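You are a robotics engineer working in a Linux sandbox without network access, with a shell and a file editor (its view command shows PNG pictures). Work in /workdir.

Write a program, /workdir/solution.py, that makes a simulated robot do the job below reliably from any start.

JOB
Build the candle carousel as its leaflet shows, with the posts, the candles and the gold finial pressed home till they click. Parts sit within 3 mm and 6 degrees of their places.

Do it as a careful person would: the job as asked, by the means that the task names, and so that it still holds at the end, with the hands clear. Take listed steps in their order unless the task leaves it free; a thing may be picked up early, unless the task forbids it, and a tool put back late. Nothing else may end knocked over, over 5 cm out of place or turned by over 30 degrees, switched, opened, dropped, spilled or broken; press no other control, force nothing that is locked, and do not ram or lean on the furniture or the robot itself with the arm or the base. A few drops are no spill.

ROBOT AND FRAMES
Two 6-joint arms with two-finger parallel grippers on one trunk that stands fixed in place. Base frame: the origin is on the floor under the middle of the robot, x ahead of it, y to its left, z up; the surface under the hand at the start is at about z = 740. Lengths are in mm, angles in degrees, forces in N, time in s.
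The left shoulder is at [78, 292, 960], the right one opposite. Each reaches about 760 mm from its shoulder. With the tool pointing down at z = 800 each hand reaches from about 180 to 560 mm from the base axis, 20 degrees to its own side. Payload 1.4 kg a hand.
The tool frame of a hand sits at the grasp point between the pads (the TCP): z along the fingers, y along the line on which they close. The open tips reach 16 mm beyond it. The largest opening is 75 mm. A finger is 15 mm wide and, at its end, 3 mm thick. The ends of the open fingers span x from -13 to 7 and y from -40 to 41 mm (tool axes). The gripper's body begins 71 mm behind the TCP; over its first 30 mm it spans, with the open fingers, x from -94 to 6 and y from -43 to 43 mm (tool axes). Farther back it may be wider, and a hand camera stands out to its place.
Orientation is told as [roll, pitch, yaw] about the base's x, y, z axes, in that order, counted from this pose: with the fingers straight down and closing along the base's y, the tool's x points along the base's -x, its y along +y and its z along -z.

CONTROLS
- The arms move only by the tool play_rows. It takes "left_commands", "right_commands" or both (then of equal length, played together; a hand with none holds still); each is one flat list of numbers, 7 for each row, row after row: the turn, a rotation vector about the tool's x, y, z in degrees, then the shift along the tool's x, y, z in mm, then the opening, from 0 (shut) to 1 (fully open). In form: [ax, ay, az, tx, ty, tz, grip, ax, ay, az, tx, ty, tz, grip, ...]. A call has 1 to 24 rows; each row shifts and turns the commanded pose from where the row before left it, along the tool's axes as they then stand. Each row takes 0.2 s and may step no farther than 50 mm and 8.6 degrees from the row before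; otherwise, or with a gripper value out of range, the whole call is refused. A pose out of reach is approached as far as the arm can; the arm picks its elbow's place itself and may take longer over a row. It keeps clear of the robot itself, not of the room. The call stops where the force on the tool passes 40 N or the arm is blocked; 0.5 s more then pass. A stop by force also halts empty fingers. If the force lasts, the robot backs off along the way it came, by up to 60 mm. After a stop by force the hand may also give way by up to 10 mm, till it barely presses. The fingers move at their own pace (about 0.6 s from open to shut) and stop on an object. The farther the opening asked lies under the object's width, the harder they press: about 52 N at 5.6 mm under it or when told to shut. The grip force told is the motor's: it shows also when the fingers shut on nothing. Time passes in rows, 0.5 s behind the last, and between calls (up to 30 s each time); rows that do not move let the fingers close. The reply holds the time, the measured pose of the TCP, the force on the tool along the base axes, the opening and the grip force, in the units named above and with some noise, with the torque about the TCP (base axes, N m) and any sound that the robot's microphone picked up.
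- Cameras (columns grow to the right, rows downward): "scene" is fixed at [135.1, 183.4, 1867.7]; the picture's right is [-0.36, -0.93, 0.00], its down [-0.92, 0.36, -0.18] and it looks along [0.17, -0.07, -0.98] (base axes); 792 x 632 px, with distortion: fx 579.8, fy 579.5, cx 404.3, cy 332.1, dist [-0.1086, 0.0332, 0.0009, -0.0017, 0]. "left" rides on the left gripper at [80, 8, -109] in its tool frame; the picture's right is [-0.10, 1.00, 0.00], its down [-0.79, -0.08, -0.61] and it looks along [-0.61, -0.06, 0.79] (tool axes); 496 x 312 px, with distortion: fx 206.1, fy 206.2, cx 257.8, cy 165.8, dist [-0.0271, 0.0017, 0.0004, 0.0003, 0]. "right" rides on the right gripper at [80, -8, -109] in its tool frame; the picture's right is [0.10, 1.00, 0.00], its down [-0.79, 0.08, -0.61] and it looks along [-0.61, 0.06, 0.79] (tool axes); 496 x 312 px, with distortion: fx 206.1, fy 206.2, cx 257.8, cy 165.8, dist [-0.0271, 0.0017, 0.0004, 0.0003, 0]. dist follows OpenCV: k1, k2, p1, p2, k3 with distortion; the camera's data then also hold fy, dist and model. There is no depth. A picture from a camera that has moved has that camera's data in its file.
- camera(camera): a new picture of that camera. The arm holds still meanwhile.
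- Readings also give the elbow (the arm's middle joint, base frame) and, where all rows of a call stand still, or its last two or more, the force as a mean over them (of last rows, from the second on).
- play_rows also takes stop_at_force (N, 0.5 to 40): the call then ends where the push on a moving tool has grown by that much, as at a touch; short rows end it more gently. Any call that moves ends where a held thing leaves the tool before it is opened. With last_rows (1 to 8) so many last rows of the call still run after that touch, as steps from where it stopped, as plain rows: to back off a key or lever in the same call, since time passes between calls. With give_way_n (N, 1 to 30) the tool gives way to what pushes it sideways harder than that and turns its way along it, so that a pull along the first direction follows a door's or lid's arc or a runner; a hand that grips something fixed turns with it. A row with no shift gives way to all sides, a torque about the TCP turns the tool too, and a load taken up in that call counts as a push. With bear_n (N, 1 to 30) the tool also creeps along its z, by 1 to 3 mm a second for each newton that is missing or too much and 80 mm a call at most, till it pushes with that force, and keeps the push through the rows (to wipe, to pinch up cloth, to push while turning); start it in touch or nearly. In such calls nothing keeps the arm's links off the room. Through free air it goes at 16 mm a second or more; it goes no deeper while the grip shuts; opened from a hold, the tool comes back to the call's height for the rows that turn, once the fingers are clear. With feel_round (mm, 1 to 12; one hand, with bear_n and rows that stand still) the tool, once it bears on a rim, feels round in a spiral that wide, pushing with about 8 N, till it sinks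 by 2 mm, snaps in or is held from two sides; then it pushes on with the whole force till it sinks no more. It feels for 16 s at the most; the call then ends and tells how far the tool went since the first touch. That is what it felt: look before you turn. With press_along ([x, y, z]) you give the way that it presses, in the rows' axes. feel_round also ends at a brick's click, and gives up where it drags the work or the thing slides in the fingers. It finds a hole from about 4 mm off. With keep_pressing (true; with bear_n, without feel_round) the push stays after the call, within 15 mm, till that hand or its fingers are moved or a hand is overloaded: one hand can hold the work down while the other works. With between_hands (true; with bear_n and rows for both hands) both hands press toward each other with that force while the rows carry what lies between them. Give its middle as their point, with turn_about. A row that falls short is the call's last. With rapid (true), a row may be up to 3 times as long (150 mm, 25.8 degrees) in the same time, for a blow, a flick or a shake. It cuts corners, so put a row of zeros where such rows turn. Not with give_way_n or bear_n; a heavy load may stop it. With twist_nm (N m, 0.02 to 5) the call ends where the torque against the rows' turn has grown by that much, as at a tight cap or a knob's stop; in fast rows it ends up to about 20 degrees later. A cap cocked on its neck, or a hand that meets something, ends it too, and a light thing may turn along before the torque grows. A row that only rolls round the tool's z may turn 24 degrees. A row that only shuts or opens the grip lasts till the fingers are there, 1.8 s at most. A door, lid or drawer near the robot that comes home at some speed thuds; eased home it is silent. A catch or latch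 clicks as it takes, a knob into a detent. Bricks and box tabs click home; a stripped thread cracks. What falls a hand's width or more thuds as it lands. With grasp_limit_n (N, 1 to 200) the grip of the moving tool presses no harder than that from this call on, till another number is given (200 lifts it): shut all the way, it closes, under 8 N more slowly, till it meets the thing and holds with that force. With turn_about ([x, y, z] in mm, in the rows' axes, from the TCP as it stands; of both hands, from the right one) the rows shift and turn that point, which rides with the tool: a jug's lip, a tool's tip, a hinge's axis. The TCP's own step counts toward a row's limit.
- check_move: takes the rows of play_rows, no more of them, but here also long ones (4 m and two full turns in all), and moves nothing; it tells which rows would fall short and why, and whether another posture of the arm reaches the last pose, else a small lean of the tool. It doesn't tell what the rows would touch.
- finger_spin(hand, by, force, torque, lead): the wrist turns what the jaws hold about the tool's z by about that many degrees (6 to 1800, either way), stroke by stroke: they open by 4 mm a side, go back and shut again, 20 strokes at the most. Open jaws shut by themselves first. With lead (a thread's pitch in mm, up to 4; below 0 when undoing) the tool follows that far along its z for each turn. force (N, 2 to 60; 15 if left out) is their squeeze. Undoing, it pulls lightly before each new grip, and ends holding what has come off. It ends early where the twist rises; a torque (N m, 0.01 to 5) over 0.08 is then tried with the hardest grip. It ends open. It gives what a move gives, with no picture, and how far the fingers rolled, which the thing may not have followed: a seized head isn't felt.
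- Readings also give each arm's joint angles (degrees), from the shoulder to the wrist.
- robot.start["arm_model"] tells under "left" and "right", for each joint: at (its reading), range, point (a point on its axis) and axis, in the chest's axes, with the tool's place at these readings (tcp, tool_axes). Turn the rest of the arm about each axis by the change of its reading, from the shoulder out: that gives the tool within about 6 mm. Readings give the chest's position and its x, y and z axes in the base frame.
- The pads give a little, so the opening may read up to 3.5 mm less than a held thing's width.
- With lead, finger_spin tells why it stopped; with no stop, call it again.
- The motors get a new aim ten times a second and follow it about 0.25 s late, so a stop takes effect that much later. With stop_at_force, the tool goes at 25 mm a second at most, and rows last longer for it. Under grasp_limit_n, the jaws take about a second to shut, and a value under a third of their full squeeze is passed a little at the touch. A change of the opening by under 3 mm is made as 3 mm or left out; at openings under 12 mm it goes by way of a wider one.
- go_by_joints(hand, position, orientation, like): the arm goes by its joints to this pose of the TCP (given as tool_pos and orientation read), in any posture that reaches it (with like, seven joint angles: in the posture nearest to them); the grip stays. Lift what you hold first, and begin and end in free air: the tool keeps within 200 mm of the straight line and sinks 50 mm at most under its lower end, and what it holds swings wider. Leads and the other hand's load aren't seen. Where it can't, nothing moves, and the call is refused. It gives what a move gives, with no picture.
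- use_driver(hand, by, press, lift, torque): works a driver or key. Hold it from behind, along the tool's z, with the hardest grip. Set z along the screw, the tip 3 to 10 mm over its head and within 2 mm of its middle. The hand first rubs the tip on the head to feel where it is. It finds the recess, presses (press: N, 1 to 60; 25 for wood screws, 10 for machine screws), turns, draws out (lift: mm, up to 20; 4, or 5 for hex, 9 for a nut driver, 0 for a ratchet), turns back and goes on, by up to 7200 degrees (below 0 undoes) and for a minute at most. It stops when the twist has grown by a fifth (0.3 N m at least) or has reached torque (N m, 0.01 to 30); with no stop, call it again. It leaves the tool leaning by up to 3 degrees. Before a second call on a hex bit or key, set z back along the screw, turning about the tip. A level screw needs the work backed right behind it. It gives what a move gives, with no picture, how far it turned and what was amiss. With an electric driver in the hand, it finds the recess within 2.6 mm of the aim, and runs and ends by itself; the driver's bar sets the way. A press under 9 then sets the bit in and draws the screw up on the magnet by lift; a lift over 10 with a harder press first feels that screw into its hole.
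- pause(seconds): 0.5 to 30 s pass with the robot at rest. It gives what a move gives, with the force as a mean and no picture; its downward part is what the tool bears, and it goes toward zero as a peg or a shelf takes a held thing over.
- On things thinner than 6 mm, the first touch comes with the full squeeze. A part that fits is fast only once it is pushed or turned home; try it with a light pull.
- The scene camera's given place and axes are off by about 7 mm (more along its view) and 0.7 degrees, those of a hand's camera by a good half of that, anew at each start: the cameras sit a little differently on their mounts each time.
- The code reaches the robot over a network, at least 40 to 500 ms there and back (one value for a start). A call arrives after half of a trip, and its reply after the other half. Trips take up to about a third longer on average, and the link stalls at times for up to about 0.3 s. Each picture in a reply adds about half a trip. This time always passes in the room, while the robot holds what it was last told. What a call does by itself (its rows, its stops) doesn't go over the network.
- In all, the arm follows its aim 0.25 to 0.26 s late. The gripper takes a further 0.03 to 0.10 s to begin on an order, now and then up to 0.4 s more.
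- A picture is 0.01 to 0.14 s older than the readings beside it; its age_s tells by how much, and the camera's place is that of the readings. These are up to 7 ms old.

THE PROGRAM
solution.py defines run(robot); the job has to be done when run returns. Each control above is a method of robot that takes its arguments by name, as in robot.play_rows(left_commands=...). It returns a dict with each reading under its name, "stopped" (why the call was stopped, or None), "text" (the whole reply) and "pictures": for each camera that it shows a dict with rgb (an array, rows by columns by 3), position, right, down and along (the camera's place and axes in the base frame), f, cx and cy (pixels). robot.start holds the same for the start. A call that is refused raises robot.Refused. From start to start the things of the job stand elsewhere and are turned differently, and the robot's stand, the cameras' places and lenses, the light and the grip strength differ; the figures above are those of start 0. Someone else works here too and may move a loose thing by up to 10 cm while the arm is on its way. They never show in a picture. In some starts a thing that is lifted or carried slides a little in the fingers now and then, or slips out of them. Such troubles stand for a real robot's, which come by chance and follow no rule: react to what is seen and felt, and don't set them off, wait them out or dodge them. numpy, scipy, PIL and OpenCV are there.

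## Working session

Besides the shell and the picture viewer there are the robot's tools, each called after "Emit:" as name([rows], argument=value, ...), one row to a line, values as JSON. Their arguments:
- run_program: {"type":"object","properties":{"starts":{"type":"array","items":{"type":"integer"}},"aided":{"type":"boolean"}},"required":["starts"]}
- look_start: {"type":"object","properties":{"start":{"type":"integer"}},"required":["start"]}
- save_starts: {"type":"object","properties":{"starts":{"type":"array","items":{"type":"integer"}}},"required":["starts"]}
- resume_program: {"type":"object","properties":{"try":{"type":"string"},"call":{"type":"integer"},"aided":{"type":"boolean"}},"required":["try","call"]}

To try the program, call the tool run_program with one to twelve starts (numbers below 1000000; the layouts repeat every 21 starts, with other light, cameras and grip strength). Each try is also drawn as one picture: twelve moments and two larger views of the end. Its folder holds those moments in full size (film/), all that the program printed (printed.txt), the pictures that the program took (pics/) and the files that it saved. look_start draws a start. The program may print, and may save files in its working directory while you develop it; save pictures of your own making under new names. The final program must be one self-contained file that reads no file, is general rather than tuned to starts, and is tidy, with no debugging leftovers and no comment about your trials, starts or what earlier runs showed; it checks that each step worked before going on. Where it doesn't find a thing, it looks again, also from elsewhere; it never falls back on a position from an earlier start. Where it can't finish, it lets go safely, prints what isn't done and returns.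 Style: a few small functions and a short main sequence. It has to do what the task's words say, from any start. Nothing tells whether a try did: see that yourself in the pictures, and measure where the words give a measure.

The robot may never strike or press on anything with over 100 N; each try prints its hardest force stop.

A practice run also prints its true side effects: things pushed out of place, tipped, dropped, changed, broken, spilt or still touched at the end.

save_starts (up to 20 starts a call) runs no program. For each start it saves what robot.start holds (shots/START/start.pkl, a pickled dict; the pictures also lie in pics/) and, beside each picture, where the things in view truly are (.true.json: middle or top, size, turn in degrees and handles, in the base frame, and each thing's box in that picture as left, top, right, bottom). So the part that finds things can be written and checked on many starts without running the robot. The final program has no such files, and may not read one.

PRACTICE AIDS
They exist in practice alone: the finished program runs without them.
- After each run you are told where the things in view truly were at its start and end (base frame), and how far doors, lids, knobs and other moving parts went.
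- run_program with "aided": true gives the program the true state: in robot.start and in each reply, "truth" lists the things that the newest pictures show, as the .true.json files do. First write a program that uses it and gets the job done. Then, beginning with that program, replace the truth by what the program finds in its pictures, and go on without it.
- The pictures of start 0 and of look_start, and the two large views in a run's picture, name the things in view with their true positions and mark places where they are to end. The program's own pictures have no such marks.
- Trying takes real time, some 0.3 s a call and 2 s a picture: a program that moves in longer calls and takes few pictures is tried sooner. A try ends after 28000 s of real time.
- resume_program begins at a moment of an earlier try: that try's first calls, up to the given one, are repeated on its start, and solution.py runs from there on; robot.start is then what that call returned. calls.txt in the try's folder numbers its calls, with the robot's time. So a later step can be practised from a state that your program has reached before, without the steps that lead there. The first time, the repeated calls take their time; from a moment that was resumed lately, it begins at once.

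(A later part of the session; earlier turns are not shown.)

```bash
cd /workdir && cat src/g_world.py src/h_arm.py
```

```text
# ---------------------------------------------------------------- what is known of the world

def doubts(shift, tilt=0.0, spin=0.0):
    """Standard deviations of a nudge: shift in mm (one or three), tilt and spin in degrees."""
    return np.r_[np.ones(3) * shift, np.array([tilt, tilt, spin]) * DEG]


def kind(name):
    return name.split()[0]


class World:
    """A Kalman filter over the poses of parts and cameras and the errors of the arms.

    Every frame has a parent, an anchor pose in it and a nudge to that pose, which is part of the state."""

    def __init__(self, start):
        self.state, self.covariance = np.zeros(0), np.zeros((0, 0))
        self.rows, self.parent, self.anchor = {}, {}, {}
        self.joints, self.hands, self.stated_mount = {}, {}, {}
        self.tints = {camera: [] for camera in start["pictures"]}
        for camera, data in start["pictures"].items():
            Picture(data, self.tints[camera])
        self.put("scene camera", None, stated_pose(start["pictures"]["scene"]), doubts(8, 0.7, 0.7))
        for side in SIDES:
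            model = start["arm_model"][side]
            tool = pose(model["tcp"] + 960 * UP, turn(turn_of(np.array(model["tool_axes"]).T @ DOWNWARD)) @ DOWNWARD)
            self.stated_mount[side] = inv(tool) @ stated_pose(start["pictures"][side])
            self.put(side + " shoulder", None, pose(SHOULDERS[side] - 8 * UP, ry(-0.8 * DEG)), doubts([18, 12, 6], 0.5))
            self.reset(side + " offsets", np.array([1, 1, 1, 4, 3.5, 3.5]) * DEG)
            self.reset(side + " sag", np.array([0, 0.5, 0.5, 0.8, 0, 0]) * DEG)
            self.reset(side + " play", PLAY)
            self.put(side, side + " shoulder", np.eye(4), doubts(1.5, 0.2, 0.2))
            self.put(side + " camera", side, self.stated_mount[side], doubts(3.5, 0.4, 0.4))
            self.joints[side] = inverse(tool_reading(start, side))
            self.hands[side] = hand_shape(side, start[side + "_opening"])

    def reset(self, name, deviations):
        if name not in self.rows:
            self.rows[name] = np.arange(6) + len(self.state)
            self.state, self.covariance = np.pad(self.state, (0, 6)), np.pad(self.covariance, (0, 6))
        rows = self.rows[name]
        self.state[rows] = self.covariance[rows] = self.covariance[:, rows] = 0
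        self.covariance[rows, rows] = deviations ** 2

    def loosen(self, name, deviations, pivot=np.zeros(3)):
        """Doubts a pose more; the thing is taken to turn about the pivot, given from its own origin."""
        spread = np.diag(deviations)
        spread[:3, 3:] = np.cross(pivot, spread[3:, 3:]).T
        self.covariance[np.ix_(self.rows[name], self.rows[name])] += spread @ spread.T

    def put(self, name, parent, local, deviations):
        self.parent[name], self.anchor[name] = parent, local
        self.reset(name, deviations)

    def arm_moved(self, side, joints):
        """Takes new joint angles; the farther the arm went, the less is known of the play in its joints."""
        kept = np.exp(-np.abs(joints - self.joints[side]).max() / (6 * DEG))
        rows = self.rows[side + " play"]
        self.state[rows] *= kept
        self.covariance[rows] *= kept
        self.covariance[:, rows] *= kept
        self.loosen(side + " play", PLAY * np.sqrt(1 - kept ** 2))
        self.joints[side] = joints

    def bend(self, side, q, state):
        part = [state[self.rows[side + name]] for name in (" offsets", " play", " sag")]
        return part[0] + part[1] + part[2] * leverage(q)

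    def pose(self, name, state=None):
        if name is None:
            return np.eye(4)
        state = self.state if state is None else state
        local = nudged(self.anchor[name], state[self.rows[name]])
        if name in SIDES:
            local = forward(self.joints[name] + self.bend(name, self.joints[name], state)) @ local
        return self.pose(self.parent[name], state) @ local

    def relative(self, frame, name, state=None):
        return inv(self.pose(frame, state)) @ self.pose(name, state)

    def solve(self, side, T):
        """Joint readings at which the tool truly has pose T."""
        flange = inv(self.pose(side + " shoulder")) @ T @ inv(nudged(self.anchor[side], self.state[self.rows[side]]))
        q = inverse(flange)
        return q - self.bend(side, q, self.state)

    def tool_at(self, side, q):
        """The tool's true pose at these joint readings."""
        return self.pose(side + " shoulder") @ forward(q + self.bend(side, q, self.state)) \
            @ nudged(self.anchor[side], self.state[self.rows[side]])

    def chain(self, name):
        if name is None:
            return []
        errors = [name + part for part in (" offsets", " play", " sag")] if name in SIDES else []
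        return [name] + errors + self.chain(self.parent[name])

    def sensitivity(self, frame, name, state, about):
        """The nudge from the pose `about` to the pose of name in frame, and its derivative by the state."""
        now = gap(about, self.relative(frame, name, state))
        slope = np.zeros((6, len(state)))
        for block in set(self.chain(frame)) ^ set(self.chain(name)):
            for row in self.rows[block]:
                if self.covariance[row, row] > 0:
                    moved = state.copy()
                    moved[row] += 1e-4
                    slope[:, row] = (gap(about, self.relative(frame, name, moved)) - now) * 1e4
        return now, slope

    def spread(self, frame, name):
        slope = self.sensitivity(frame, name, self.state, self.relative(frame, name))[1]
        return slope @ self.covariance @ slope.T

    def learn(self, frame, name, measured, information, pull):
        """Takes in a measurement of the pose of name in frame."""
        state = self.state
        for _ in range(3):
            off, slope = self.sensitivity(frame, name, state, measured)
            shared = self.covariance @ slope.T
            gain = shared @ np.linalg.inv(np.eye(6) + information @ slope @ shared)
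            before, state = state, self.state + gain @ (pull - information @ (off + slope @ (self.state - state)))
            if np.abs(slope[3:] @ (state - before)).max() < 0.3 * DEG:
                break
        self.state = state
        self.covariance -= gain @ information @ shared.T
        self.covariance = (self.covariance + self.covariance.T) / 2

    def things(self):
        return [name for name in self.parent if kind(name) in SHAPES]

    def shape(self, name):
        return self.hands[name] if name in SIDES else SHAPES[kind(name)]

    def children(self, parent):
        return [name for name in self.things() if self.parent[name] == parent]

    def occupied(self, parent, place):
        return any(np.linalg.norm(self.anchor[name][:3, 3] - place) < 8 for name in self.children(parent))

    def forget(self, name):
        for child in self.children(name):
            self.forget(child)
        del self.parent[name]

    def bodies(self, camera, *but):
        """The shapes of the hands and of all things but some, with their poses in a camera."""
        eye = inv(self.pose(camera))
        return [(self.shape(name), eye @ self.pose(name)) for name in self.things() + list(SIDES) if name not in but]

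    def riders(self, name):
        return [other for other in self.things() if name in self.chain(other)[1:]]

    def fit(self, picture, camera, name):
        """Fits a thing's outline to a picture, near where it is believed to be."""
        return fit_outline(picture, self.shape(name), self.relative(camera, name), self.spread(camera, name),
                           self.bodies(camera, name), self.pose(camera)[2, :3])

    def allow_slip(self, name):
        """Doubts a thing's pose by as much as it may have slid since it was last seen."""
        if self.parent.get(name) in SIDES and name not in SIDES:
            self.loosen(name, np.r_[4, 0.3, 4, np.array([1, 6, 1]) * DEG], -self.anchor[name][:3, 3])
        elif self.parent[name] is None:
            self.loosen(name, doubts([3, 3, 0], 0, 3))
        elif name == "turntable":
            self.loosen(name, doubts(0.1, 0.8, 3))

    def observe(self, picture, camera, name):
        """Learns from a thing in a picture. Gives the share of its outline that was found, None if out of view."""
        firm, spread = self.covariance.copy(), self.spread(camera, name)
        self.allow_slip(name)
        fit = self.fit(picture, camera, name)
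        if fit and fit[3] >= FOUND:
            off = gap(fit[0], self.relative(camera, name))
            if evidence(off, self.spread(camera, name), *fit[1:3]) < evidence(off, spread, *fit[1:3]) + 2:
                self.covariance = firm
            self.learn(camera, name, *fit[:3])
        else:
            self.covariance = firm
        return fit and fit[3]


def evidence(off, spread, information, pull):
    """How well a measurement agrees with a belief that lies off from it by so much, as a logarithm."""
    blend, slope = np.eye(6) + spread @ information, pull - information @ off
    return (pull + slope) @ off / 2 + (slope @ np.linalg.solve(blend, spread @ slope) - np.linalg.slogdet(blend)[1]) / 2


FOUND = 0.45
PLAY = np.array([0.08, 0.06, 0.07, 0.08, 0.06, 0.1]) * DEG


# ---------------------------------------------------------------- moving an arm

def eased(length, step):
    """The shares of a way for rows of about this step, slowing down at the end."""
    count = int(length / step) + 1
    return np.r_[1:count, count - np.array([0.4, 0.1, 0] if length > 10 * count else [0])] / count


class Arm:
    """Moves one arm to true poses, making up for the friction, backlash and softness of its joints."""

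    def __init__(self, robot, world, side):
        self.robot, self.world, self.side = robot, world, side
        self.motors = inverse(tool_reading(robot.start, side))
        self.slack, self.way = np.zeros(6), np.zeros(6)
        self.lag = np.c_[FRICTION, np.zeros((6, 2))]
        self.doubt = np.array([np.diag([0.2 * f, 0.1 * DEG, 0.25 * DEG]) ** 2 for f in FRICTION])
        self.opening = self.width = 75.0
        self.reply, self.aim, self.clicked = robot.start, None, False
        self.take_stand()

    def pose(self):
        return self.world.pose(self.side)

    def take_stand(self):
        """Makes the pose that the arm is in its aim."""
        reading = tool_reading(self.reply, self.side)
        self.note(self.robot.go_by_joints(hand=self.side, position=list(self.reply[self.side + "_tool_pos"]),
                                          orientation=list(self.reply[self.side + "_orientation"])))
        self.aim, self.way = reading, np.zeros(6)

    def track(self, motors):
        self.slack = np.clip(self.slack - (motors - self.motors), -BACKLASH, BACKLASH)
        self.motors = motors

    def read(self, tool):
        self.track(inverse(tool))
        self.world.arm_moved(self.side, self.motors + self.slack)

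    def note(self, reply):
        self.reply, self.width = reply, reply[self.side + "_opening"]
        self.clicked |= any(sound in line for line in reply["text"].splitlines() if line.startswith("heard")
                            for sound in ("snap", "click"))
        self.read(tool_reading(reply, self.side))
        self.world.hands[self.side] = hand_shape(self.side, round(self.width * 4) / 4)

    def play(self, aims, **options):
        """Sends the tool's aim through these poses, a row for each."""
        rows = []
        for aim in aims:
            start, change = self.aim, gap(self.aim, aim)
            count = int(max(np.linalg.norm(change[:3]) / 49, np.linalg.norm(change[3:]) / (8.4 * DEG))) + 1
            for share in np.arange(1, count + 1) / count:
                step, self.aim = inv(self.aim) @ nudged(start, change * share), nudged(start, change * share)
                rows += [*(turn_of(step[:3, :3]) / DEG), *step[:3, 3], self.opening / 75]
        for first in range(0, len(rows), 7 * 24):
            commands = [float(v) for v in rows[first:first + 7 * 24]]
            self.note(self.robot.play_rows(**{self.side + "_commands": commands}, **options))
            astray = self.reply["stopped"] or "out of reach" in self.reply["text"]
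            if astray:
                break
        reply = self.reply
        if astray or "bear_n" in options:
            self.take_stand()
        return reply

    def grip(self, opening, **options):
        self.opening = opening
        return self.play([self.aim], **options)

    def lag_rates(self, q):
        """What the joints' lag behind their aim depends on: way of motion, a constant, and the weight they bear."""
        return np.c_[self.way, np.ones(6), leverage(q)]

    def follow(self, path, forces=None, point=np.zeros(3), rest=1):
        """Moves the joints through a path of angles, exerting these forces at a point of the tool's frame."""
        links, slack, aims = self.motors + self.slack, self.slack, []
        self.way = np.zeros(6)
        for number, q in enumerate(path):
            moving = np.abs(q - links) > 0.1 * DEG
            self.way, links = np.where(moving, np.sign(q - links), self.way), np.where(moving, q, links)
            aim = q + np.where(self.way, self.way * BACKLASH, -slack) + (self.lag * self.lag_rates(q)).sum(1)
            if forces is not None:
                aim += deflection(q, forces[number], point)
            aims.append(forward(np.clip(aim, JOINT_RANGE[0] + DEG, JOINT_RANGE[1] - DEG)))
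            self.track(links - np.where(self.way, -self.way * BACKLASH, slack))
        return self.play(aims + aims[-1:] * rest)

    def learn_lag(self):
        """Learns from how far the joints stayed behind their aim after a free move."""
        rates = self.lag_rates(self.motors)
        surprise = inverse(self.aim) - self.motors - (self.lag * rates).sum(1)
        for joint in np.flatnonzero((self.way != 0) & (np.abs(surprise) < 1.2 * DEG)):
            self.doubt[joint] += np.eye(3) * (0.015 * DEG) ** 2
            shared = self.doubt[joint] @ rates[joint]
            gain = shared / (rates[joint] @ shared + (0.2 * DEG) ** 2)
            self.lag[joint] += gain * surprise[joint]
            self.doubt[joint] -= np.outer(gain, shared)

    def line(self, goal, step):
        """Joint angles on the straight way to a pose."""
        here, end = self.pose(), self.world.solve(self.side, goal)
        return [self.world.solve(self.side, nudged(here, gap(here, goal) * share))
                for share in eased(stride(self.motors, end), step)]

    def move(self, goal, step):
        """A straight move through free air."""
        reply = self.follow(self.line(goal, step))
        self.learn_lag()
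        return reply

    def glide(self, stops, step):
        """A move through free air by way of some sets of joint angles."""
        reply = self.follow([p + share * (q - p) for p, q in zip([self.motors, *stops], stops)
                             for share in eased(stride(p, q), step)])
        self.learn_lag()
        return reply

    def picture(self):
        """A picture from the hand's camera, taken at rest."""
        for _ in range(3):
            picture = Picture(self.robot.camera(camera=self.side)["pictures"][self.side], self.world.tints[self.side])
            before = forward(self.motors)
            self.read(pose(-SHOULDERS[self.side]) @ picture.stated @ inv(self.world.stated_mount[self.side]))
            if np.linalg.norm(gap(before, forward(self.motors)) * doubts(1, 200 / DEG, 200 / DEG)) < 1.2:
                break
        return picture
```

```bash
cd /workdir && cat src/i_room.py src/j_plan.py
```

```text
# ---------------------------------------------------------------- keeping clear

PLATFORM = np.mgrid[90:151:15, -425:426:10, 853:894:20].reshape(3, -1).T
LEAFLET_FOOT, LEAFLET_LEAN = 615.0, 0.5


def links(q, T, side):
    """The arm's links and the camera as capsules (end, end, radius), for joint angles q and tool pose T."""
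    wrist = carry(T, -WRIST_TO_TCP)
    pitch, forearm = rz(q[0]) @ ry(q[1] + q[2] + q[3]), rz(q[0]) @ ry(q[1] + q[2])
    knuckle = wrist + 74 * pitch[:, 2]
    camera = carry(T, [87, 8 if side == "left" else -8, -119])
    return [(wrist, wrist + 55 * pitch[:, 0], 44), (wrist, knuckle, 44), (knuckle, knuckle - forearm @ [245, 0, 30], 48),
            (camera, camera, 25), (camera, carry(T, [-20, 0, -135]), 8)]


def distance_to(capsule, points):
    a, b, radius = capsule
    share = np.clip((points - a) @ (b - a) / ((b - a) @ (b - a) + 1e-9), 0, 1)
    return np.linalg.norm(points - a - share[:, None] * (b - a), axis=1) - radius


class Room:
    """The things round an arm, as points on their surfaces."""

    def __init__(self, world, side, reach=0.0, floor=TABLE, changed=None):
        """reach: the leaflet stands beyond this x. changed: other poses for some things."""
        self.world, self.side, self.floor = world, side, floor
        self.wall = max(LEAFLET_FOOT, reach)
        poses = {name: world.pose(name) for name in world.things() if side not in world.chain(name)} | (changed or {})
        self.points = np.vstack([carry(T, world.shape(name).skin) for name, T in poses.items()]
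                                + [PLATFORM + world.pose(side + " shoulder")[:3, 3] - SHOULDERS[side]])
        self.tree = cKDTree(self.points)

    def free(self, points):
        """How far points are from the table and from the leaning leaflet."""
        return np.minimum(points[:, 2] - self.floor,
                          (self.wall + LEAFLET_LEAN * (points[:, 2] - TABLE) - points[:, 0]) / np.hypot(1, LEAFLET_LEAN))

    def reserve(self, T):
        """Joint angles for tool pose T, and how many degrees they stay off their stops."""
        q = self.world.solve(self.side, T)
        return q, np.minimum(q - JOINT_RANGE[0], JOINT_RANGE[1] - q).min() / DEG

    def clearance(self, T, hand, load=(), tips=0.0):
        """The least gap, up to 30 mm, between the room and the arm with its load; negative if T is out of reach.

        The fingertips count as farther from the table by tips."""
        q, reserve = self.reserve(T)
        if reserve < 3:
            return reserve - 100
        corners, capsules = carry(T, hand.extent), links(q, T, self.side)
        gaps = [30, self.free(corners + np.outer(hand.extent[:, 2] > -20, tips * UP)).min()]
        if len(load):
            gaps += [self.free(carry(T, load)).min(), self.tree.query(carry(T, load), distance_upper_bound=30)[0].min()]
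        for a, b, radius in capsules:
            near = self.points[self.tree.query_ball_point((a + b) / 2, np.linalg.norm(b - a) / 2 + radius + 30)]
            gaps += [self.free(np.array([a, b])).min() - radius, distance_to((a, b, radius), near).min(initial=30)]
        near = carry(inv(T), self.points[self.tree.query_ball_point(carry(T, hand.middle), hand.radius + 30)])
        near = near[(abs(near - hand.middle) < hand.extent.max(0) - hand.middle + 30).all(1)]
        return min(gaps + [(near @ planes[:, :3].T + planes[:, 3]).max(1).min(initial=30) for planes, _ in hand.hulls])

    def within_reach(self, T):
        """Tool pose T, or one near it that keeps the joints off their stops."""
        return self.world.tool_at(self.side, np.clip(self.reserve(T)[0], *(JOINT_RANGE + [[6 * DEG], [-6 * DEG]])))

    def exits(self, T):
        """Joint angles at tool pose T, and at places behind and above it."""
        places = [T] + [self.within_reach(lifted(T @ pose([0, 0, -back]), up))
                        for back, up in product((0, 40, 90), (0, 35, 75, 130, 200)) if back or up]
        bearing = self.reserve(T)[0][0]
        return [self.reserve(X)[0] for X in places] + [inverse(pose(rz(bearing) @ [out, 0, up], facing(bearing, 25 * DEG)))
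                                                       for out, up in product((300, 380, 460), (20, 90))]

    def route(self, a, b, hand, load=()):
        """Joint angles that lead from pose a to pose b round whatever stands between, or None.

        Near a and b the way may be as narrow as it is there."""
        ends = [(T[:3, 3], self.clearance(T, hand, load)) for T in (a, b)]
        stops = np.array(self.exits(a) + self.exits(b)[::-1])

        def passable(q, margin):
            T = self.world.tool_at(self.side, q)
            return self.clearance(T, hand, load) >= min(
                margin, *(narrow - 3 + 0.15 * max(0, np.linalg.norm(T[:3, 3] - place) - 60) for place, narrow in ends))

        def joined(i, j, margin):
            shares = np.linspace(0, 1, int(stride(stops[i], stops[j]) / 12) + 3)[1:-1]
            return all(passable(stops[i] + share * (stops[j] - stops[i]), margin)
                       for share in sorted(shares, key=lambda share: share * 7.3 % 1))

        for margin in (28, 15, 5) if ends[1][1] > -50 else ():
            if joined(0, -1, margin):
                return stops[-1:]
            usable = [True] + [passable(q, margin) for q in stops[1:-1]] + [True]
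            lengths, checked = (stride(stops[:, None], stops) + 30) * np.outer(usable, usable), set()
            while (after := dijkstra(lengths, indices=len(stops) - 1, return_predecessors=True)[1])[0] >= 0:
                way = [0]
                while after[way[-1]] >= 0:
                    way.append(after[way[-1]])
                for i, j in zip(way, way[1:]):
                    if (i, j) not in checked and not joined(i, j, margin):
                        lengths[i, j] = lengths[j, i] = 0
                        break
                    checked.add((i, j))
                else:
                    return stops[way[1:]]
        return None


# ---------------------------------------------------------------- choosing grips

# Where a part is gripped: height on its axis, how near the fingertips, its width there; how far it slides into
# its seat; whether it clicks; and the leans of the hand against its axis, best first.
Part = namedtuple("Part", "height tips width travel clicks leans")
PARTS = {
    "base": Part(43, 4, 5, 0, False, (30, 20, 40, 10, 50)),
    "turntable": Part(122, 2, 11.8, 35, False, (20, 30, 10, 40, 50, 60, 75)),
    "toadstool": Part(31, 8, 31, 11, False, (46, 42, 50, 30, 15, 0, 60, 75)),
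    "tree": Part(35.5, 8, 26, 11, False, (46, 42, 50, 30, 15, 0, 60, 75)),
    "post": Part(95, 2, 18, 13, True, (30, 20, 40, 10, 50, 0, 60, 75)),
    "candle": Part(46, 4, 13.9, 11, True, (25, 35, 15, 45, 5, 52, -10, 60, 75)),
    "bridge": Part(10, 10, 28, 53, False, (25, 35, 15, 0, 42, -15)),
    "fan": Part(20.5, 10, 28.8, 34, False, (25, 35, 15, 44, 0)),
    "finial": Part(17.5, 9, 21.6, 10, True, (56, 62, 70, 84, 100, 115, 45, 30, 15, -84, -68, -52)),
}
Grip = namedtuple("Grip", "score side lean pick")
GAPE, LIFT = 20, 35


def hold(name, lean):
    """The tool's pose on a part."""
    part, R = PARTS[kind(name)], facing(0, lean * DEG)
    return pose(part.height * UP - R @ [0.35 * part.tips - 4, 0, part.tips], R)


def tool_poses(name, P, H, skews=(0,)):
    """The tool's poses on a part at pose P, with the hold H turned round the part's axis.

    A lying part can also be taken askew; the fingers then turn it."""
    middle = pose(carry(P, PARTS[kind(name)].height * UP))
    if kind(name) == "bridge":
        spins, skews = np.array([0, np.pi]), (0,)
    elif P[2, 2] < 0.7:
        spins = np.arctan2(P[2, 1], P[2, 0]) + np.arctan2(H[0, 1], H[1, 1]) + np.array([0, np.pi])
    else:
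        spins, skews = np.arange(-170, 171, 10) * DEG - np.arctan2(P[1, 0], P[0, 0]) + np.arctan2(H[0, 1], H[1, 1]), (0,)
    return [middle @ pose([0, 0, 0], rz(skew * DEG)) @ inv(middle) @ P @ pose([0, 0, 0], rz(spin)) @ H
            for spin in spins for skew in skews]


def off_table(T):
    """Tool pose T, raised where the fingertips would touch the table."""
    return lifted(T, max(0, TABLE + 2 - carry(T, box((-4, 5.5), (-15, 15), (15,)))[:, 2].min()))


def comfort(room, T, rise):
    """How well the joints suit tool pose T and a rise from it; below zero if they do not."""
    q, reserve = room.reserve(T)
    if reserve > 4:
        reserve = min(reserve, room.reserve(lifted(T, rise + 12))[1])
    return 20 + min(reserve, 20) - 4 * (q[4] ** 2 + 0.5 * q[5] ** 2) if reserve > 4 else -1


def elbow_room(room, T, hand, rise):
    """A score up to 34 for the space round the hand at T and above it; below zero if there is none."""
    narrow = room.clearance(T, hand, tips=20)
    if narrow > 2:
        narrow = min(narrow, room.clearance(lifted(T, rise), hand, tips=20))
    return 3 * min(narrow, 8) + 0.5 * min(narrow, 20) if narrow > 2 else -100


def best_pose(room, name, P, poses, rise):
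    """The best of some tool poses on a part at pose P, with its score; (-1, None) if none will do."""
    hand, best = hand_shape(room.side, PARTS[kind(name)].width + GAPE), (-1, None)
    options = [(comfort(room, T, rise) - 50 * (T[:3, 1] @ P[:3, 2]) ** 2, T) for T in poses]
    for score, T in sorted(options, key=lambda option: -option[0]):
        if score > 0 and score + 34 > best[0]:
            best = max(best, (score + elbow_room(room, T, hand, rise), T), key=lambda option: option[0])
    return best


def holds(world, name, P, rise, among=None, changed=None):
    """The ways to hold a part at pose P, as ((side, lean), (score, tool pose))."""
    for side in SIDES:
        room = Room(world, side, P[0, 3] + 35, changed=(changed or {}) | {name: P})
        for lean in PARTS[kind(name)].leans:
            if among is None or (side, lean) in among:
                poses = [off_table(T) for T in tool_poses(name, P, hold(name, lean), range(-30, 31, 10))]
                score, T = best_pose(room, name, P, poses, rise)
                if score > 0:
                    yield (side, lean), (score, T)


def placing(world, name, P, rise):
    """The best tool pose that puts a held part at pose P, with its score."""
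    side = world.parent[name]
    room = Room(world, side, P[0, 3] + 35, changed={name: P})
    return best_pose(room, name, P, tool_poses(name, P, world.relative(name, side)), rise)


def best_grip(name, picks, places):
    """The best grip that serves both to pick a part up and to place it, or None."""
    leans = PARTS[kind(name)].leans
    grips = [Grip(min(a, b) + 0.3 * (a + b) - 1.5 * leans.index(lean), side, lean, pick)
             for (side, lean), (a, pick) in picks.items() if (side, lean) in places for b in places[side, lean][:1]]
    return max(grips, key=lambda grip: grip.score, default=None)


def rise_from(name):
    return PARTS[kind(name)].travel + 10


def choose_grip(world, name, goal):
    places = dict(holds(world, name, goal, rise_from(name)))
    return best_grip(name, dict(holds(world, name, world.pose(name), LIFT, places)), places)


def free_poses(world, name):
    """Poses in which a part can rest on the table with room round it, the handiest first."""
    others = cKDTree(np.vstack([carry(world.pose(other), world.shape(other).skin)[:, :2]
                                for other in world.things() if name not in world.chain(other)]))
    spots, chosen, patch = np.mgrid[300:561:20, -300:461:20].reshape(2, -1).T, [], PATCHES[kind(name)]
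    for spot in sorted(spots[others.query(spots)[0] > min(SHAPES[kind(name)].radius, 60) + 40],
                       key=lambda spot: np.hypot(2 * (spot[0] - 400), spot[1] - world.pose("base")[1, 3])):
        if all(np.linalg.norm(spot - other) > 70 for other in chosen) and len(chosen) < 8:
            chosen.append(spot)
            for tilt in sorted({0, *patch.tilts}):
                for yaw in range(0, 360 if tilt else patch.period or 1, 45):
                    yield resting(name, tilt, yaw * DEG, spot)


def choose_relay(world, name, goal):
    """A grip and a pose on the table that lead to a better grip for the goal, or None."""
    picks, places = dict(holds(world, name, world.pose(name), LIFT)), dict(holds(world, name, goal, rise_from(name)))
    best = 0, None
    for P in free_poses(world, name) if picks and places else ():
        there = dict(holds(world, name, P, LIFT, picks | places))
        first, second = best_grip(name, picks, there), best_grip(name, there, places)
        if first and second and min(first.score, second.score) > best[0]:
            best = min(first.score, second.score), (first, P)
        if best[0] > GOOD_GRIP + 10:
            break
    return best[1]


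def buildable(world, P):
    """Whether the hands can bring the parts to their seats on a base at pose P."""
    changed = {"base": P}
    for names, parent, seats in STEPS:
        for name, seat in zip(names, sorted(seats, key=lambda seat: -carry(changed[parent], seat)[0])):
            goal = changed[parent] @ pose(seat)
            if parent == "base" and all(score < 52 for _, (score, _) in holds(world, name, goal, rise_from(name), None, changed)):
                return False
            changed[name] = goal
    return True


def choose_base_pose(world):
    """The nearest pose of the base at which the carousel can be built, or None."""
    P = world.pose("base")
    others = cKDTree(np.vstack([carry(world.pose(name), world.shape(name).skin)[:, :2]
                                for name in world.things() if "base" not in world.chain(name)]))
    moves = [np.array([x, y, 0, 0, 0, angle * DEG]) for x in range(0, -141, -20) for y in range(-80, 81, 20)
             for angle in (0, -22, 22, -45, 45)]
    for move in sorted(moves, key=lambda move: np.hypot(np.linalg.norm(move[:2]) / 45, move[5] / (28 * DEG)))[1:]:
        if others.query(P[:2, 3] + np.outer([0.5, 1], move[:2]))[0].min() > 120 \
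                and buildable(world, nudged(P, move)) and buildable(world, nudged(P, 0.7 * move)):
            return nudged(P, move)
    return None


GOOD_GRIP = 85
FIGURES = ("toadstool", "tree")
STEPS = [
    (["turntable"], "base", [(0, 0, 22.6)]),
    (["toadstool 1", "toadstool 2", "tree"], "turntable", [(x, y, 6) for x, y in PEGS]),
    (["post 1", "post 2"], "base", [(x, y, 18) for x, y in SOCKETS]),
    (["candle 1", "candle 2", "candle 3", "candle 4"], "base", [(x, y, 20) for x, y in CUPS]),
    (["bridge"], "base", [(0, 0, 148)]),
    (["fan"], "turntable", [(0, 0, 145)]),
    (["finial"], "turntable", [(0, 0, 169)]),
]
```

```bash
cd /workdir && cat src/k_find.py src/l_shop.py
```

```text
# ---------------------------------------------------------------- finding things

# How a thing shows from afar: its main paint, the height of that patch on its axis and its size; after how many
# degrees it looks the same when upright; and the tilts at which it can rest.
Patch = namedtuple("Patch", "paint height size period tilts")
PATCHES = {
    "base": Patch(WALNUT, 16, 55, 180, (0,)),
    "block": Patch(PINE, 20, 45, 180, (0,)),
    "fan": Patch(RED, 22, 10, 45, (0,)),
    "turntable": Patch(PINE, 8, 30, 0, (0, 106)),
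    "bridge": Patch(GREEN, 10, 50, 180, (0,)),
    "post": Patch(PINE, 66, 35, 0, (90,)),
    "candle": Patch(RED, 32, 16, 0, (90,)),
    "toadstool": Patch(RED, 36, 10, 0, (0, 77)),
    "tree": Patch(GREEN, 30, 11, 0, (0, 95)),
    "finial": Patch(BRASS, 14, 8, 0, (84, 0)),
}
ALIKE = np.eye(5)
ALIKE[BRASS, [WALNUT, PINE]] = ALIKE[PINE, BRASS] = 0.7
FIELD = np.mgrid[150:701:4, -640:721:4].transpose(1, 2, 0)


def resting(name, tilt, yaw, place, floor=TABLE):
    """The pose of a thing that rests on a level surface, with its patch over place."""
    R = rz(yaw) @ ry(tilt * DEG)
    foot = np.r_[place[:2] - PATCHES[kind(name)].height * R[:2, 2], floor - (SHAPES[kind(name)].extent @ R[2]).min()]
    return pose(foot, R)


def over_table(picture, eye):
    """A mask over the field of the places that lie within the table as a picture shows it."""
    seen = carry(eye, np.dstack([FIELD, np.full(FIELD.shape[:2], TABLE)]).reshape(-1, 3))
    pixels = picture.project(seen).reshape(FIELD.shape)
    grey = (look_up(picture.paints[PALE], pixels) > 0.5) & (abs(look_up(picture.rgb[..., 1], pixels) - 0.95) < 0.3)
    grey = cv2.erode(np.uint8(grey & picture.inside(pixels)), np.ones((5, 5)))
    if grey.any():
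        cv2.fillConvexPoly(grey, cv2.convexHull(cv2.findNonZero(grey)), 1)
    return cv2.dilate(grey, np.ones((13, 13)))


def unexplained_patches(world, picture, camera, name):
    """Places where the picture shows a thing's paint but nothing else is known to be, the strongest first."""
    patch, eye = PATCHES[kind(name)], inv(world.pose(camera))
    level = (resting(name, patch.tilts[0], 0, np.zeros(2)) @ [0, 0, patch.height, 1])[2]
    spots = np.dstack([FIELD, np.full(FIELD.shape[:2], level)])
    seen = carry(eye, spots.reshape(-1, 3))
    pixels = picture.project(seen)
    paint = look_up(picture.paints[patch.paint], pixels.reshape(FIELD.shape)).ravel()
    paint *= picture.inside(pixels) & (seen[:, 2] > 0.4 * np.linalg.norm(seen, axis=1))
    painted, hidden = np.flatnonzero(paint > 0.05), np.zeros(len(paint), np.uint8)
    far, known, _ = first_hit(world.bodies(camera, name, *world.riders(name)), unit(seen[painted]))
    hidden[painted] = (known == patch.paint) | (far < np.linalg.norm(seen[painted], axis=1) + 8)
    hidden = cv2.dilate(hidden.reshape(FIELD.shape[:2]), np.ones((3, 3)))
    paint = paint.reshape(hidden.shape) * (1 - hidden) * over_table(picture, eye)
    near, wide = (gaussian_filter(paint, size / 4, mode="constant") for size in (patch.size, 2 * patch.size))
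    strength = near - wide
    peaks = (strength == maximum_filter(strength, 7)) & (strength > 0.035)
    return spots[peaks][np.argsort(-strength[peaks])[:6]]


def guesses(world, picture, camera, name):
    """Where a thing might be, as (parent, pose in it, deviations)."""
    patch, eye = PATCHES[kind(name)], world.pose(camera)[:3, 3]
    if kind(name) in ("post", "candle") and "block" in world.parent and camera != "scene camera":
        for slot in SLOTS:
            if not world.occupied("block", (*slot, 5)):
                yield "block", pose([*slot, 5]), doubts([0.7, 0.7, 0.4], 1)
    former = turn_of(world.pose(name)[:3, :3])[2] if world.riders(name) else 0
    for spot in unexplained_patches(world, picture, camera, name):
        for tilt in patch.tilts:
            period = 360 if tilt else patch.period
            for yaw in former + (np.arange(0, max(period, 1), 15) - period / 2) * DEG:
                level = (resting(name, tilt, 0, spot) @ [0, 0, patch.height, 1])[2]
                place = eye + (spot - eye) * (level - eye[2]) / (spot[2] - eye[2])
                spread = 3 + patch.size / 7
                yield None, resting(name, tilt, yaw, place), doubts([spread, spread, 0.4], 2 * bool(tilt) + 0.1, 6 * bool(period))


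def likeness(picture, shape, T, others):
    """How well a shape at pose T in the camera is filled with its paints, and how colourless it is round it."""
    corners = picture.project(carry(T, shape.skin))
    low, high = np.maximum(corners.min(0) - 6, 0).astype(int), np.minimum(corners.max(0) + 6, picture.size - 1).astype(int)
    stride = 1 + int((high - low).max()) // 90
    rows, columns = np.mgrid[low[1]:high[1] + 1:stride, low[0]:high[0] + 1:stride]
    rays = picture.rays(np.c_[columns.ravel(), rows.ravel()])
    far, paint, _ = (v.reshape(*rows.shape, -1)[..., 0] for v in first_hit([(shape, T)], rays))
    other = first_hit(others, rays)[0].reshape(rows.shape)
    inside = (far < other) & (paint < BLACK)
    distance = cv2.distanceTransform(np.uint8((paint < 0) & np.isinf(other)), cv2.DIST_L2, 3) * stride
    ring = (distance > 1.9) & (cv2.distanceTransform(np.uint8(paint < 0), cv2.DIST_L2, 3) * stride < 5 + stride)
    paints = picture.paints[:BLACK, rows, columns]
    filled = (ALIKE[paint[inside]] * paints[:, inside].T).max(1, initial=0).sum() / (inside.sum() + 3)
    return filled, 1 - paints[:, ring].max(0, initial=0).sum() / (ring.sum() + 3)


def search(world, picture, camera, name):
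    """Looks for a thing all over a picture, and takes it into the world if it is found."""
    shape, eye = SHAPES[kind(name)], inv(world.pose(camera))
    rough, best, doubted = [], (0, None, None), lru_cache(lambda parent: world.spread(camera, parent))
    riders = [(world.shape(rider), world.relative(name, rider)) for rider in world.riders(name)]
    fixed = world.bodies(camera, name, *world.riders(name))
    for parent, local, deviations in guesses(world, picture, camera, name):
        frame = eye @ world.pose(parent)
        axes, lever = np.kron(np.eye(2), frame[:3, :3]), np.eye(6)
        lever[:3, 3:] = np.cross(np.eye(3), frame[:3, :3] @ local[:3, 3]).T
        spread = axes * deviations ** 2 @ axes.T + lever @ doubted(parent) @ lever.T
        others = fixed + [(rider, frame @ local @ T) for rider, T in riders]
        outline = Outline(picture, shape, frame @ local, others, eye[:3, 2], 4.0)
        if len(outline.points) >= 8:
            rough.append((slide_to_match(picture, outline, frame @ local, spread)[1], (parent, local, deviations),
                          frame @ local, spread, others))
    for _, guess, expected, spread, others in sorted(rough, key=lambda option: -option[0])[:6]:
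        fit = fit_outline(picture, shape, expected, spread, others, eye[:3, 2])
        if fit:
            others = fixed + [(rider, fit[0] @ T) for rider, T in riders]
            best = max(best, (fit[3] * np.prod(likeness(picture, shape, fit[0], others)), guess, fit),
                       key=lambda option: option[0])
    score, guess, fit = best
    if score > SURE:
        parent, local, deviations = guess
        world.put(name, parent, local, deviations if parent else deviations * [20, 20, 1, 1, 1, 3])
        world.learn(camera, name, *fit[:3])
    return score


def find_pegs(world, picture, camera):
    """Finds how the turntable is turned, from its pegs."""
    scores, T = [], world.relative(camera, "turntable")
    angles, others = np.arange(0, 120, 3) * DEG, world.bodies(camera, "turntable")
    for angle in angles:
        outline = Outline(picture, SHAPES["turntable"], T @ pose([0, 0, 0], rz(angle)), others, spacing=1.5)
        pegs = abs(np.hypot(*outline.points[:, :2].T) - 33) < 5
        scores.append(outline.contrast(picture, outline.pixels[:, None], 1.3)[pegs].sum() / (pegs.sum() + 10))
    local = world.relative(world.parent["turntable"], "turntable") @ pose([0, 0, 0], rz(angles[np.argmax(scores)]))
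    world.put("turntable", world.parent["turntable"], local, doubts(0.3, 0.5, 2.5))
    return np.array(scores)


SURE = 0.36


# ---------------------------------------------------------------- looking round

class Trouble(Exception):
    """A step did not go as planned."""


def log(*words):
    print(*words, flush=True, file=open('log.txt', 'a'))


BIG = ["base", "block", "fan", "turntable", "bridge"]
THINGS = BIG + ["toadstool 1", "toadstool 2", "tree", "finial", "post 1", "post 2"] + [f"candle {k}" for k in range(1, 5)]
LOOKOUTS = [(440, 230), (480, -200), (400, 450), (330, 30), (560, 40), (330, -400), (570, 400), (570, -380), (260, 280)]
SAFE_HEIGHT = TABLE + 190


class Shop:
    """The robot at the table, with what it knows."""

    def __init__(self, robot):
        self.robot, self.world = robot, World(robot.start)
        self.arms = {side: Arm(robot, self.world, side) for side in SIDES}
        self.mounted, self.parked, self.hands_seen = [], set(), set()

    def travel(self, side, T, floor=TABLE, step=36.0):
        """Takes a hand and what it holds to pose T, round everything else."""
        world, arm = self.world, self.arms[side]
        held = world.children(side)
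        load = carry(world.relative(side, held[0]), world.shape(held[0]).skin[::3]) if held else ()
        room = Room(world, side, max(T[0, 3], arm.pose()[0, 3]) + 35, floor)
        way = room.route(arm.pose(), T, hand_shape(side, round(max(arm.opening, arm.width))), load)
        if way is None:
            raise Trouble(f"the {side} hand has no free way")
        self.parked.discard(side)
        reply = arm.glide(way, step)
        log('   travel', side, len(way), 'err', gap(T, arm.pose())[:3], 't', reply['t'], heard(reply))
        if reply["stopped"] or np.linalg.norm(gap(T, arm.pose())[:3]) > 25:
            raise Trouble(f"the {side} hand did not arrive")

    def park(self, *sides):
        for side in sides:
            if side not in self.parked:
                bearing = (105 if side == "left" else -105) * DEG
                self.travel(side, pose(SHOULDERS[side] + rz(bearing) @ [290, 0, 75], facing(bearing, 15 * DEG)))
                self.parked.add(side)

    def use(self, side):
        """Clears the table for one arm."""
        self.park(*(other for other in SIDES if other != side))
        return self.arms[side]

    def view(self, point, distance, floor=TABLE):
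        """Points one hand's camera at a place from about this distance. Gives that hand's side."""
        options = []
        for side in SIDES:
            room, hand = Room(self.world, side, 0, floor), hand_shape(side, 75)
            bearing = np.arctan2(*(point - SHOULDERS[side])[1::-1])
            for tilt, aside, farther in product((0, 12, 25, 40), (0, -25, 25, -50, 50), (1, 1.2, 1.5)):
                R, ray = (facing(bearing + aside * DEG, angle * DEG) for angle in (tilt, tilt + 20))
                T = pose(point - farther * distance * ray[:, 2] - R @ self.world.stated_mount[side][:3, 3], R)
                cost = abs(tilt - 20) + abs(aside) / 2 + 100 * farther + np.linalg.norm(point - SHOULDERS[side]) / 5
                options.append((cost, room, hand, T))
        for _, room, hand, T in sorted(options, key=lambda option: option[0]):
            if room.reserve(T)[1] > 8 and room.clearance(T, hand) > 22:
                self.use(room.side).opening = 75
                self.travel(room.side, T, floor)
                return room.side
        raise Trouble("no hand can look there")

    def picture(self, side):
        """A picture from a hand's camera, or with side "scene" from the fixed one."""
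        if side == "scene":
            self.data = self.robot.camera(camera=side)["pictures"][side]
            return Picture(self.data, self.world.tints[side])
        picture, state = self.arms[side].picture(), (side, round(self.arms[side].width / 12))
        self.data = self.robot.last['pictures'][side]
        if state not in self.hands_seen:
            self.hands_seen.add(state)
            self.world.observe(picture, side + " camera", side)
        return picture

    def look(self, side, *names):
        """Brings the poses of some things up to date. Gives those that were where they should be."""
        picture, seen, out, W, cam = self.picture(side), [], [], self.world, side + ' camera'
        for name in names:
            e = W.relative(cam, name)
            found = self.world.observe(picture, side + " camera", name)
            if found is not None: out.append(f'{name} {found:.2f} d={np.linalg.norm(carry(e,W.shape(name).middle)-carry(W.relative(cam,name),W.shape(name).middle)):.1f}')
            if (found or 0) >= FOUND:
                seen.append(name)
        snap(W, side, self.data, 'look'); log('   look', len(LOG) - 1, ', '.join(out))
        return seen

    def survey(self, side):
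        """Checks everything that a camera shows, and looks for what is missing or has moved."""
        world, picture, camera, out = self.world, self.picture(side), side + " camera", []
        unseen = []
        for name in THINGS:
            if name in world.parent:
                found = world.observe(picture, camera, name)
                if found is not None: out.append(f'{name} {found:.2f}')
                if found is not None and found < FOUND and world.parent[name] is None:
                    unseen.append((name, found))
        for name, found in unseen:
            score = search(world, picture, camera, name)
            out.append(f'RE {name} {score:.2f}')
            if score < SURE and found < 0.2 and side != "scene" and not world.children(name):
                world.forget(name)
        for name in self.missing():
            out.append(f'NEW {name} {search(world, picture, camera, name):.2f}')
        snap(world, side, self.data, 'survey'); log('   survey', side, len(LOG) - 1, ', '.join(out))

    def missing(self):
        return [name for name in THINGS if name not in self.world.parent]

    def find_missing(self, first=()):
        """Looks from one place after the other until everything is found."""
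        for point in [*first, *LOOKOUTS]:
            if not self.missing():
                return
            try:
                self.survey(self.view(np.r_[point[:2], TABLE], 340, SAFE_HEIGHT))
            except Trouble as trouble:
                log(trouble)

    def take_stock(self):
        self.survey("scene")
        self.park(*SIDES)
        self.survey("scene")
        for point in LOOKOUTS[:2]:
            self.survey(self.view(np.r_[point, TABLE], 340, SAFE_HEIGHT))
        self.find_missing([self.world.pose("block")[:2, 3]] if "block" in self.world.parent else [])

    def inspect(self, name):
        """Looks closely at a thing that lies on its side, to be sure which way it points."""
        side = self.view(carry(self.world.pose(name), self.world.shape(name).middle), 200)
        self.world.forget(name)
        self.survey(side)
        if name not in self.world.parent:
            raise Trouble(f"the {name} is not where it was")
```

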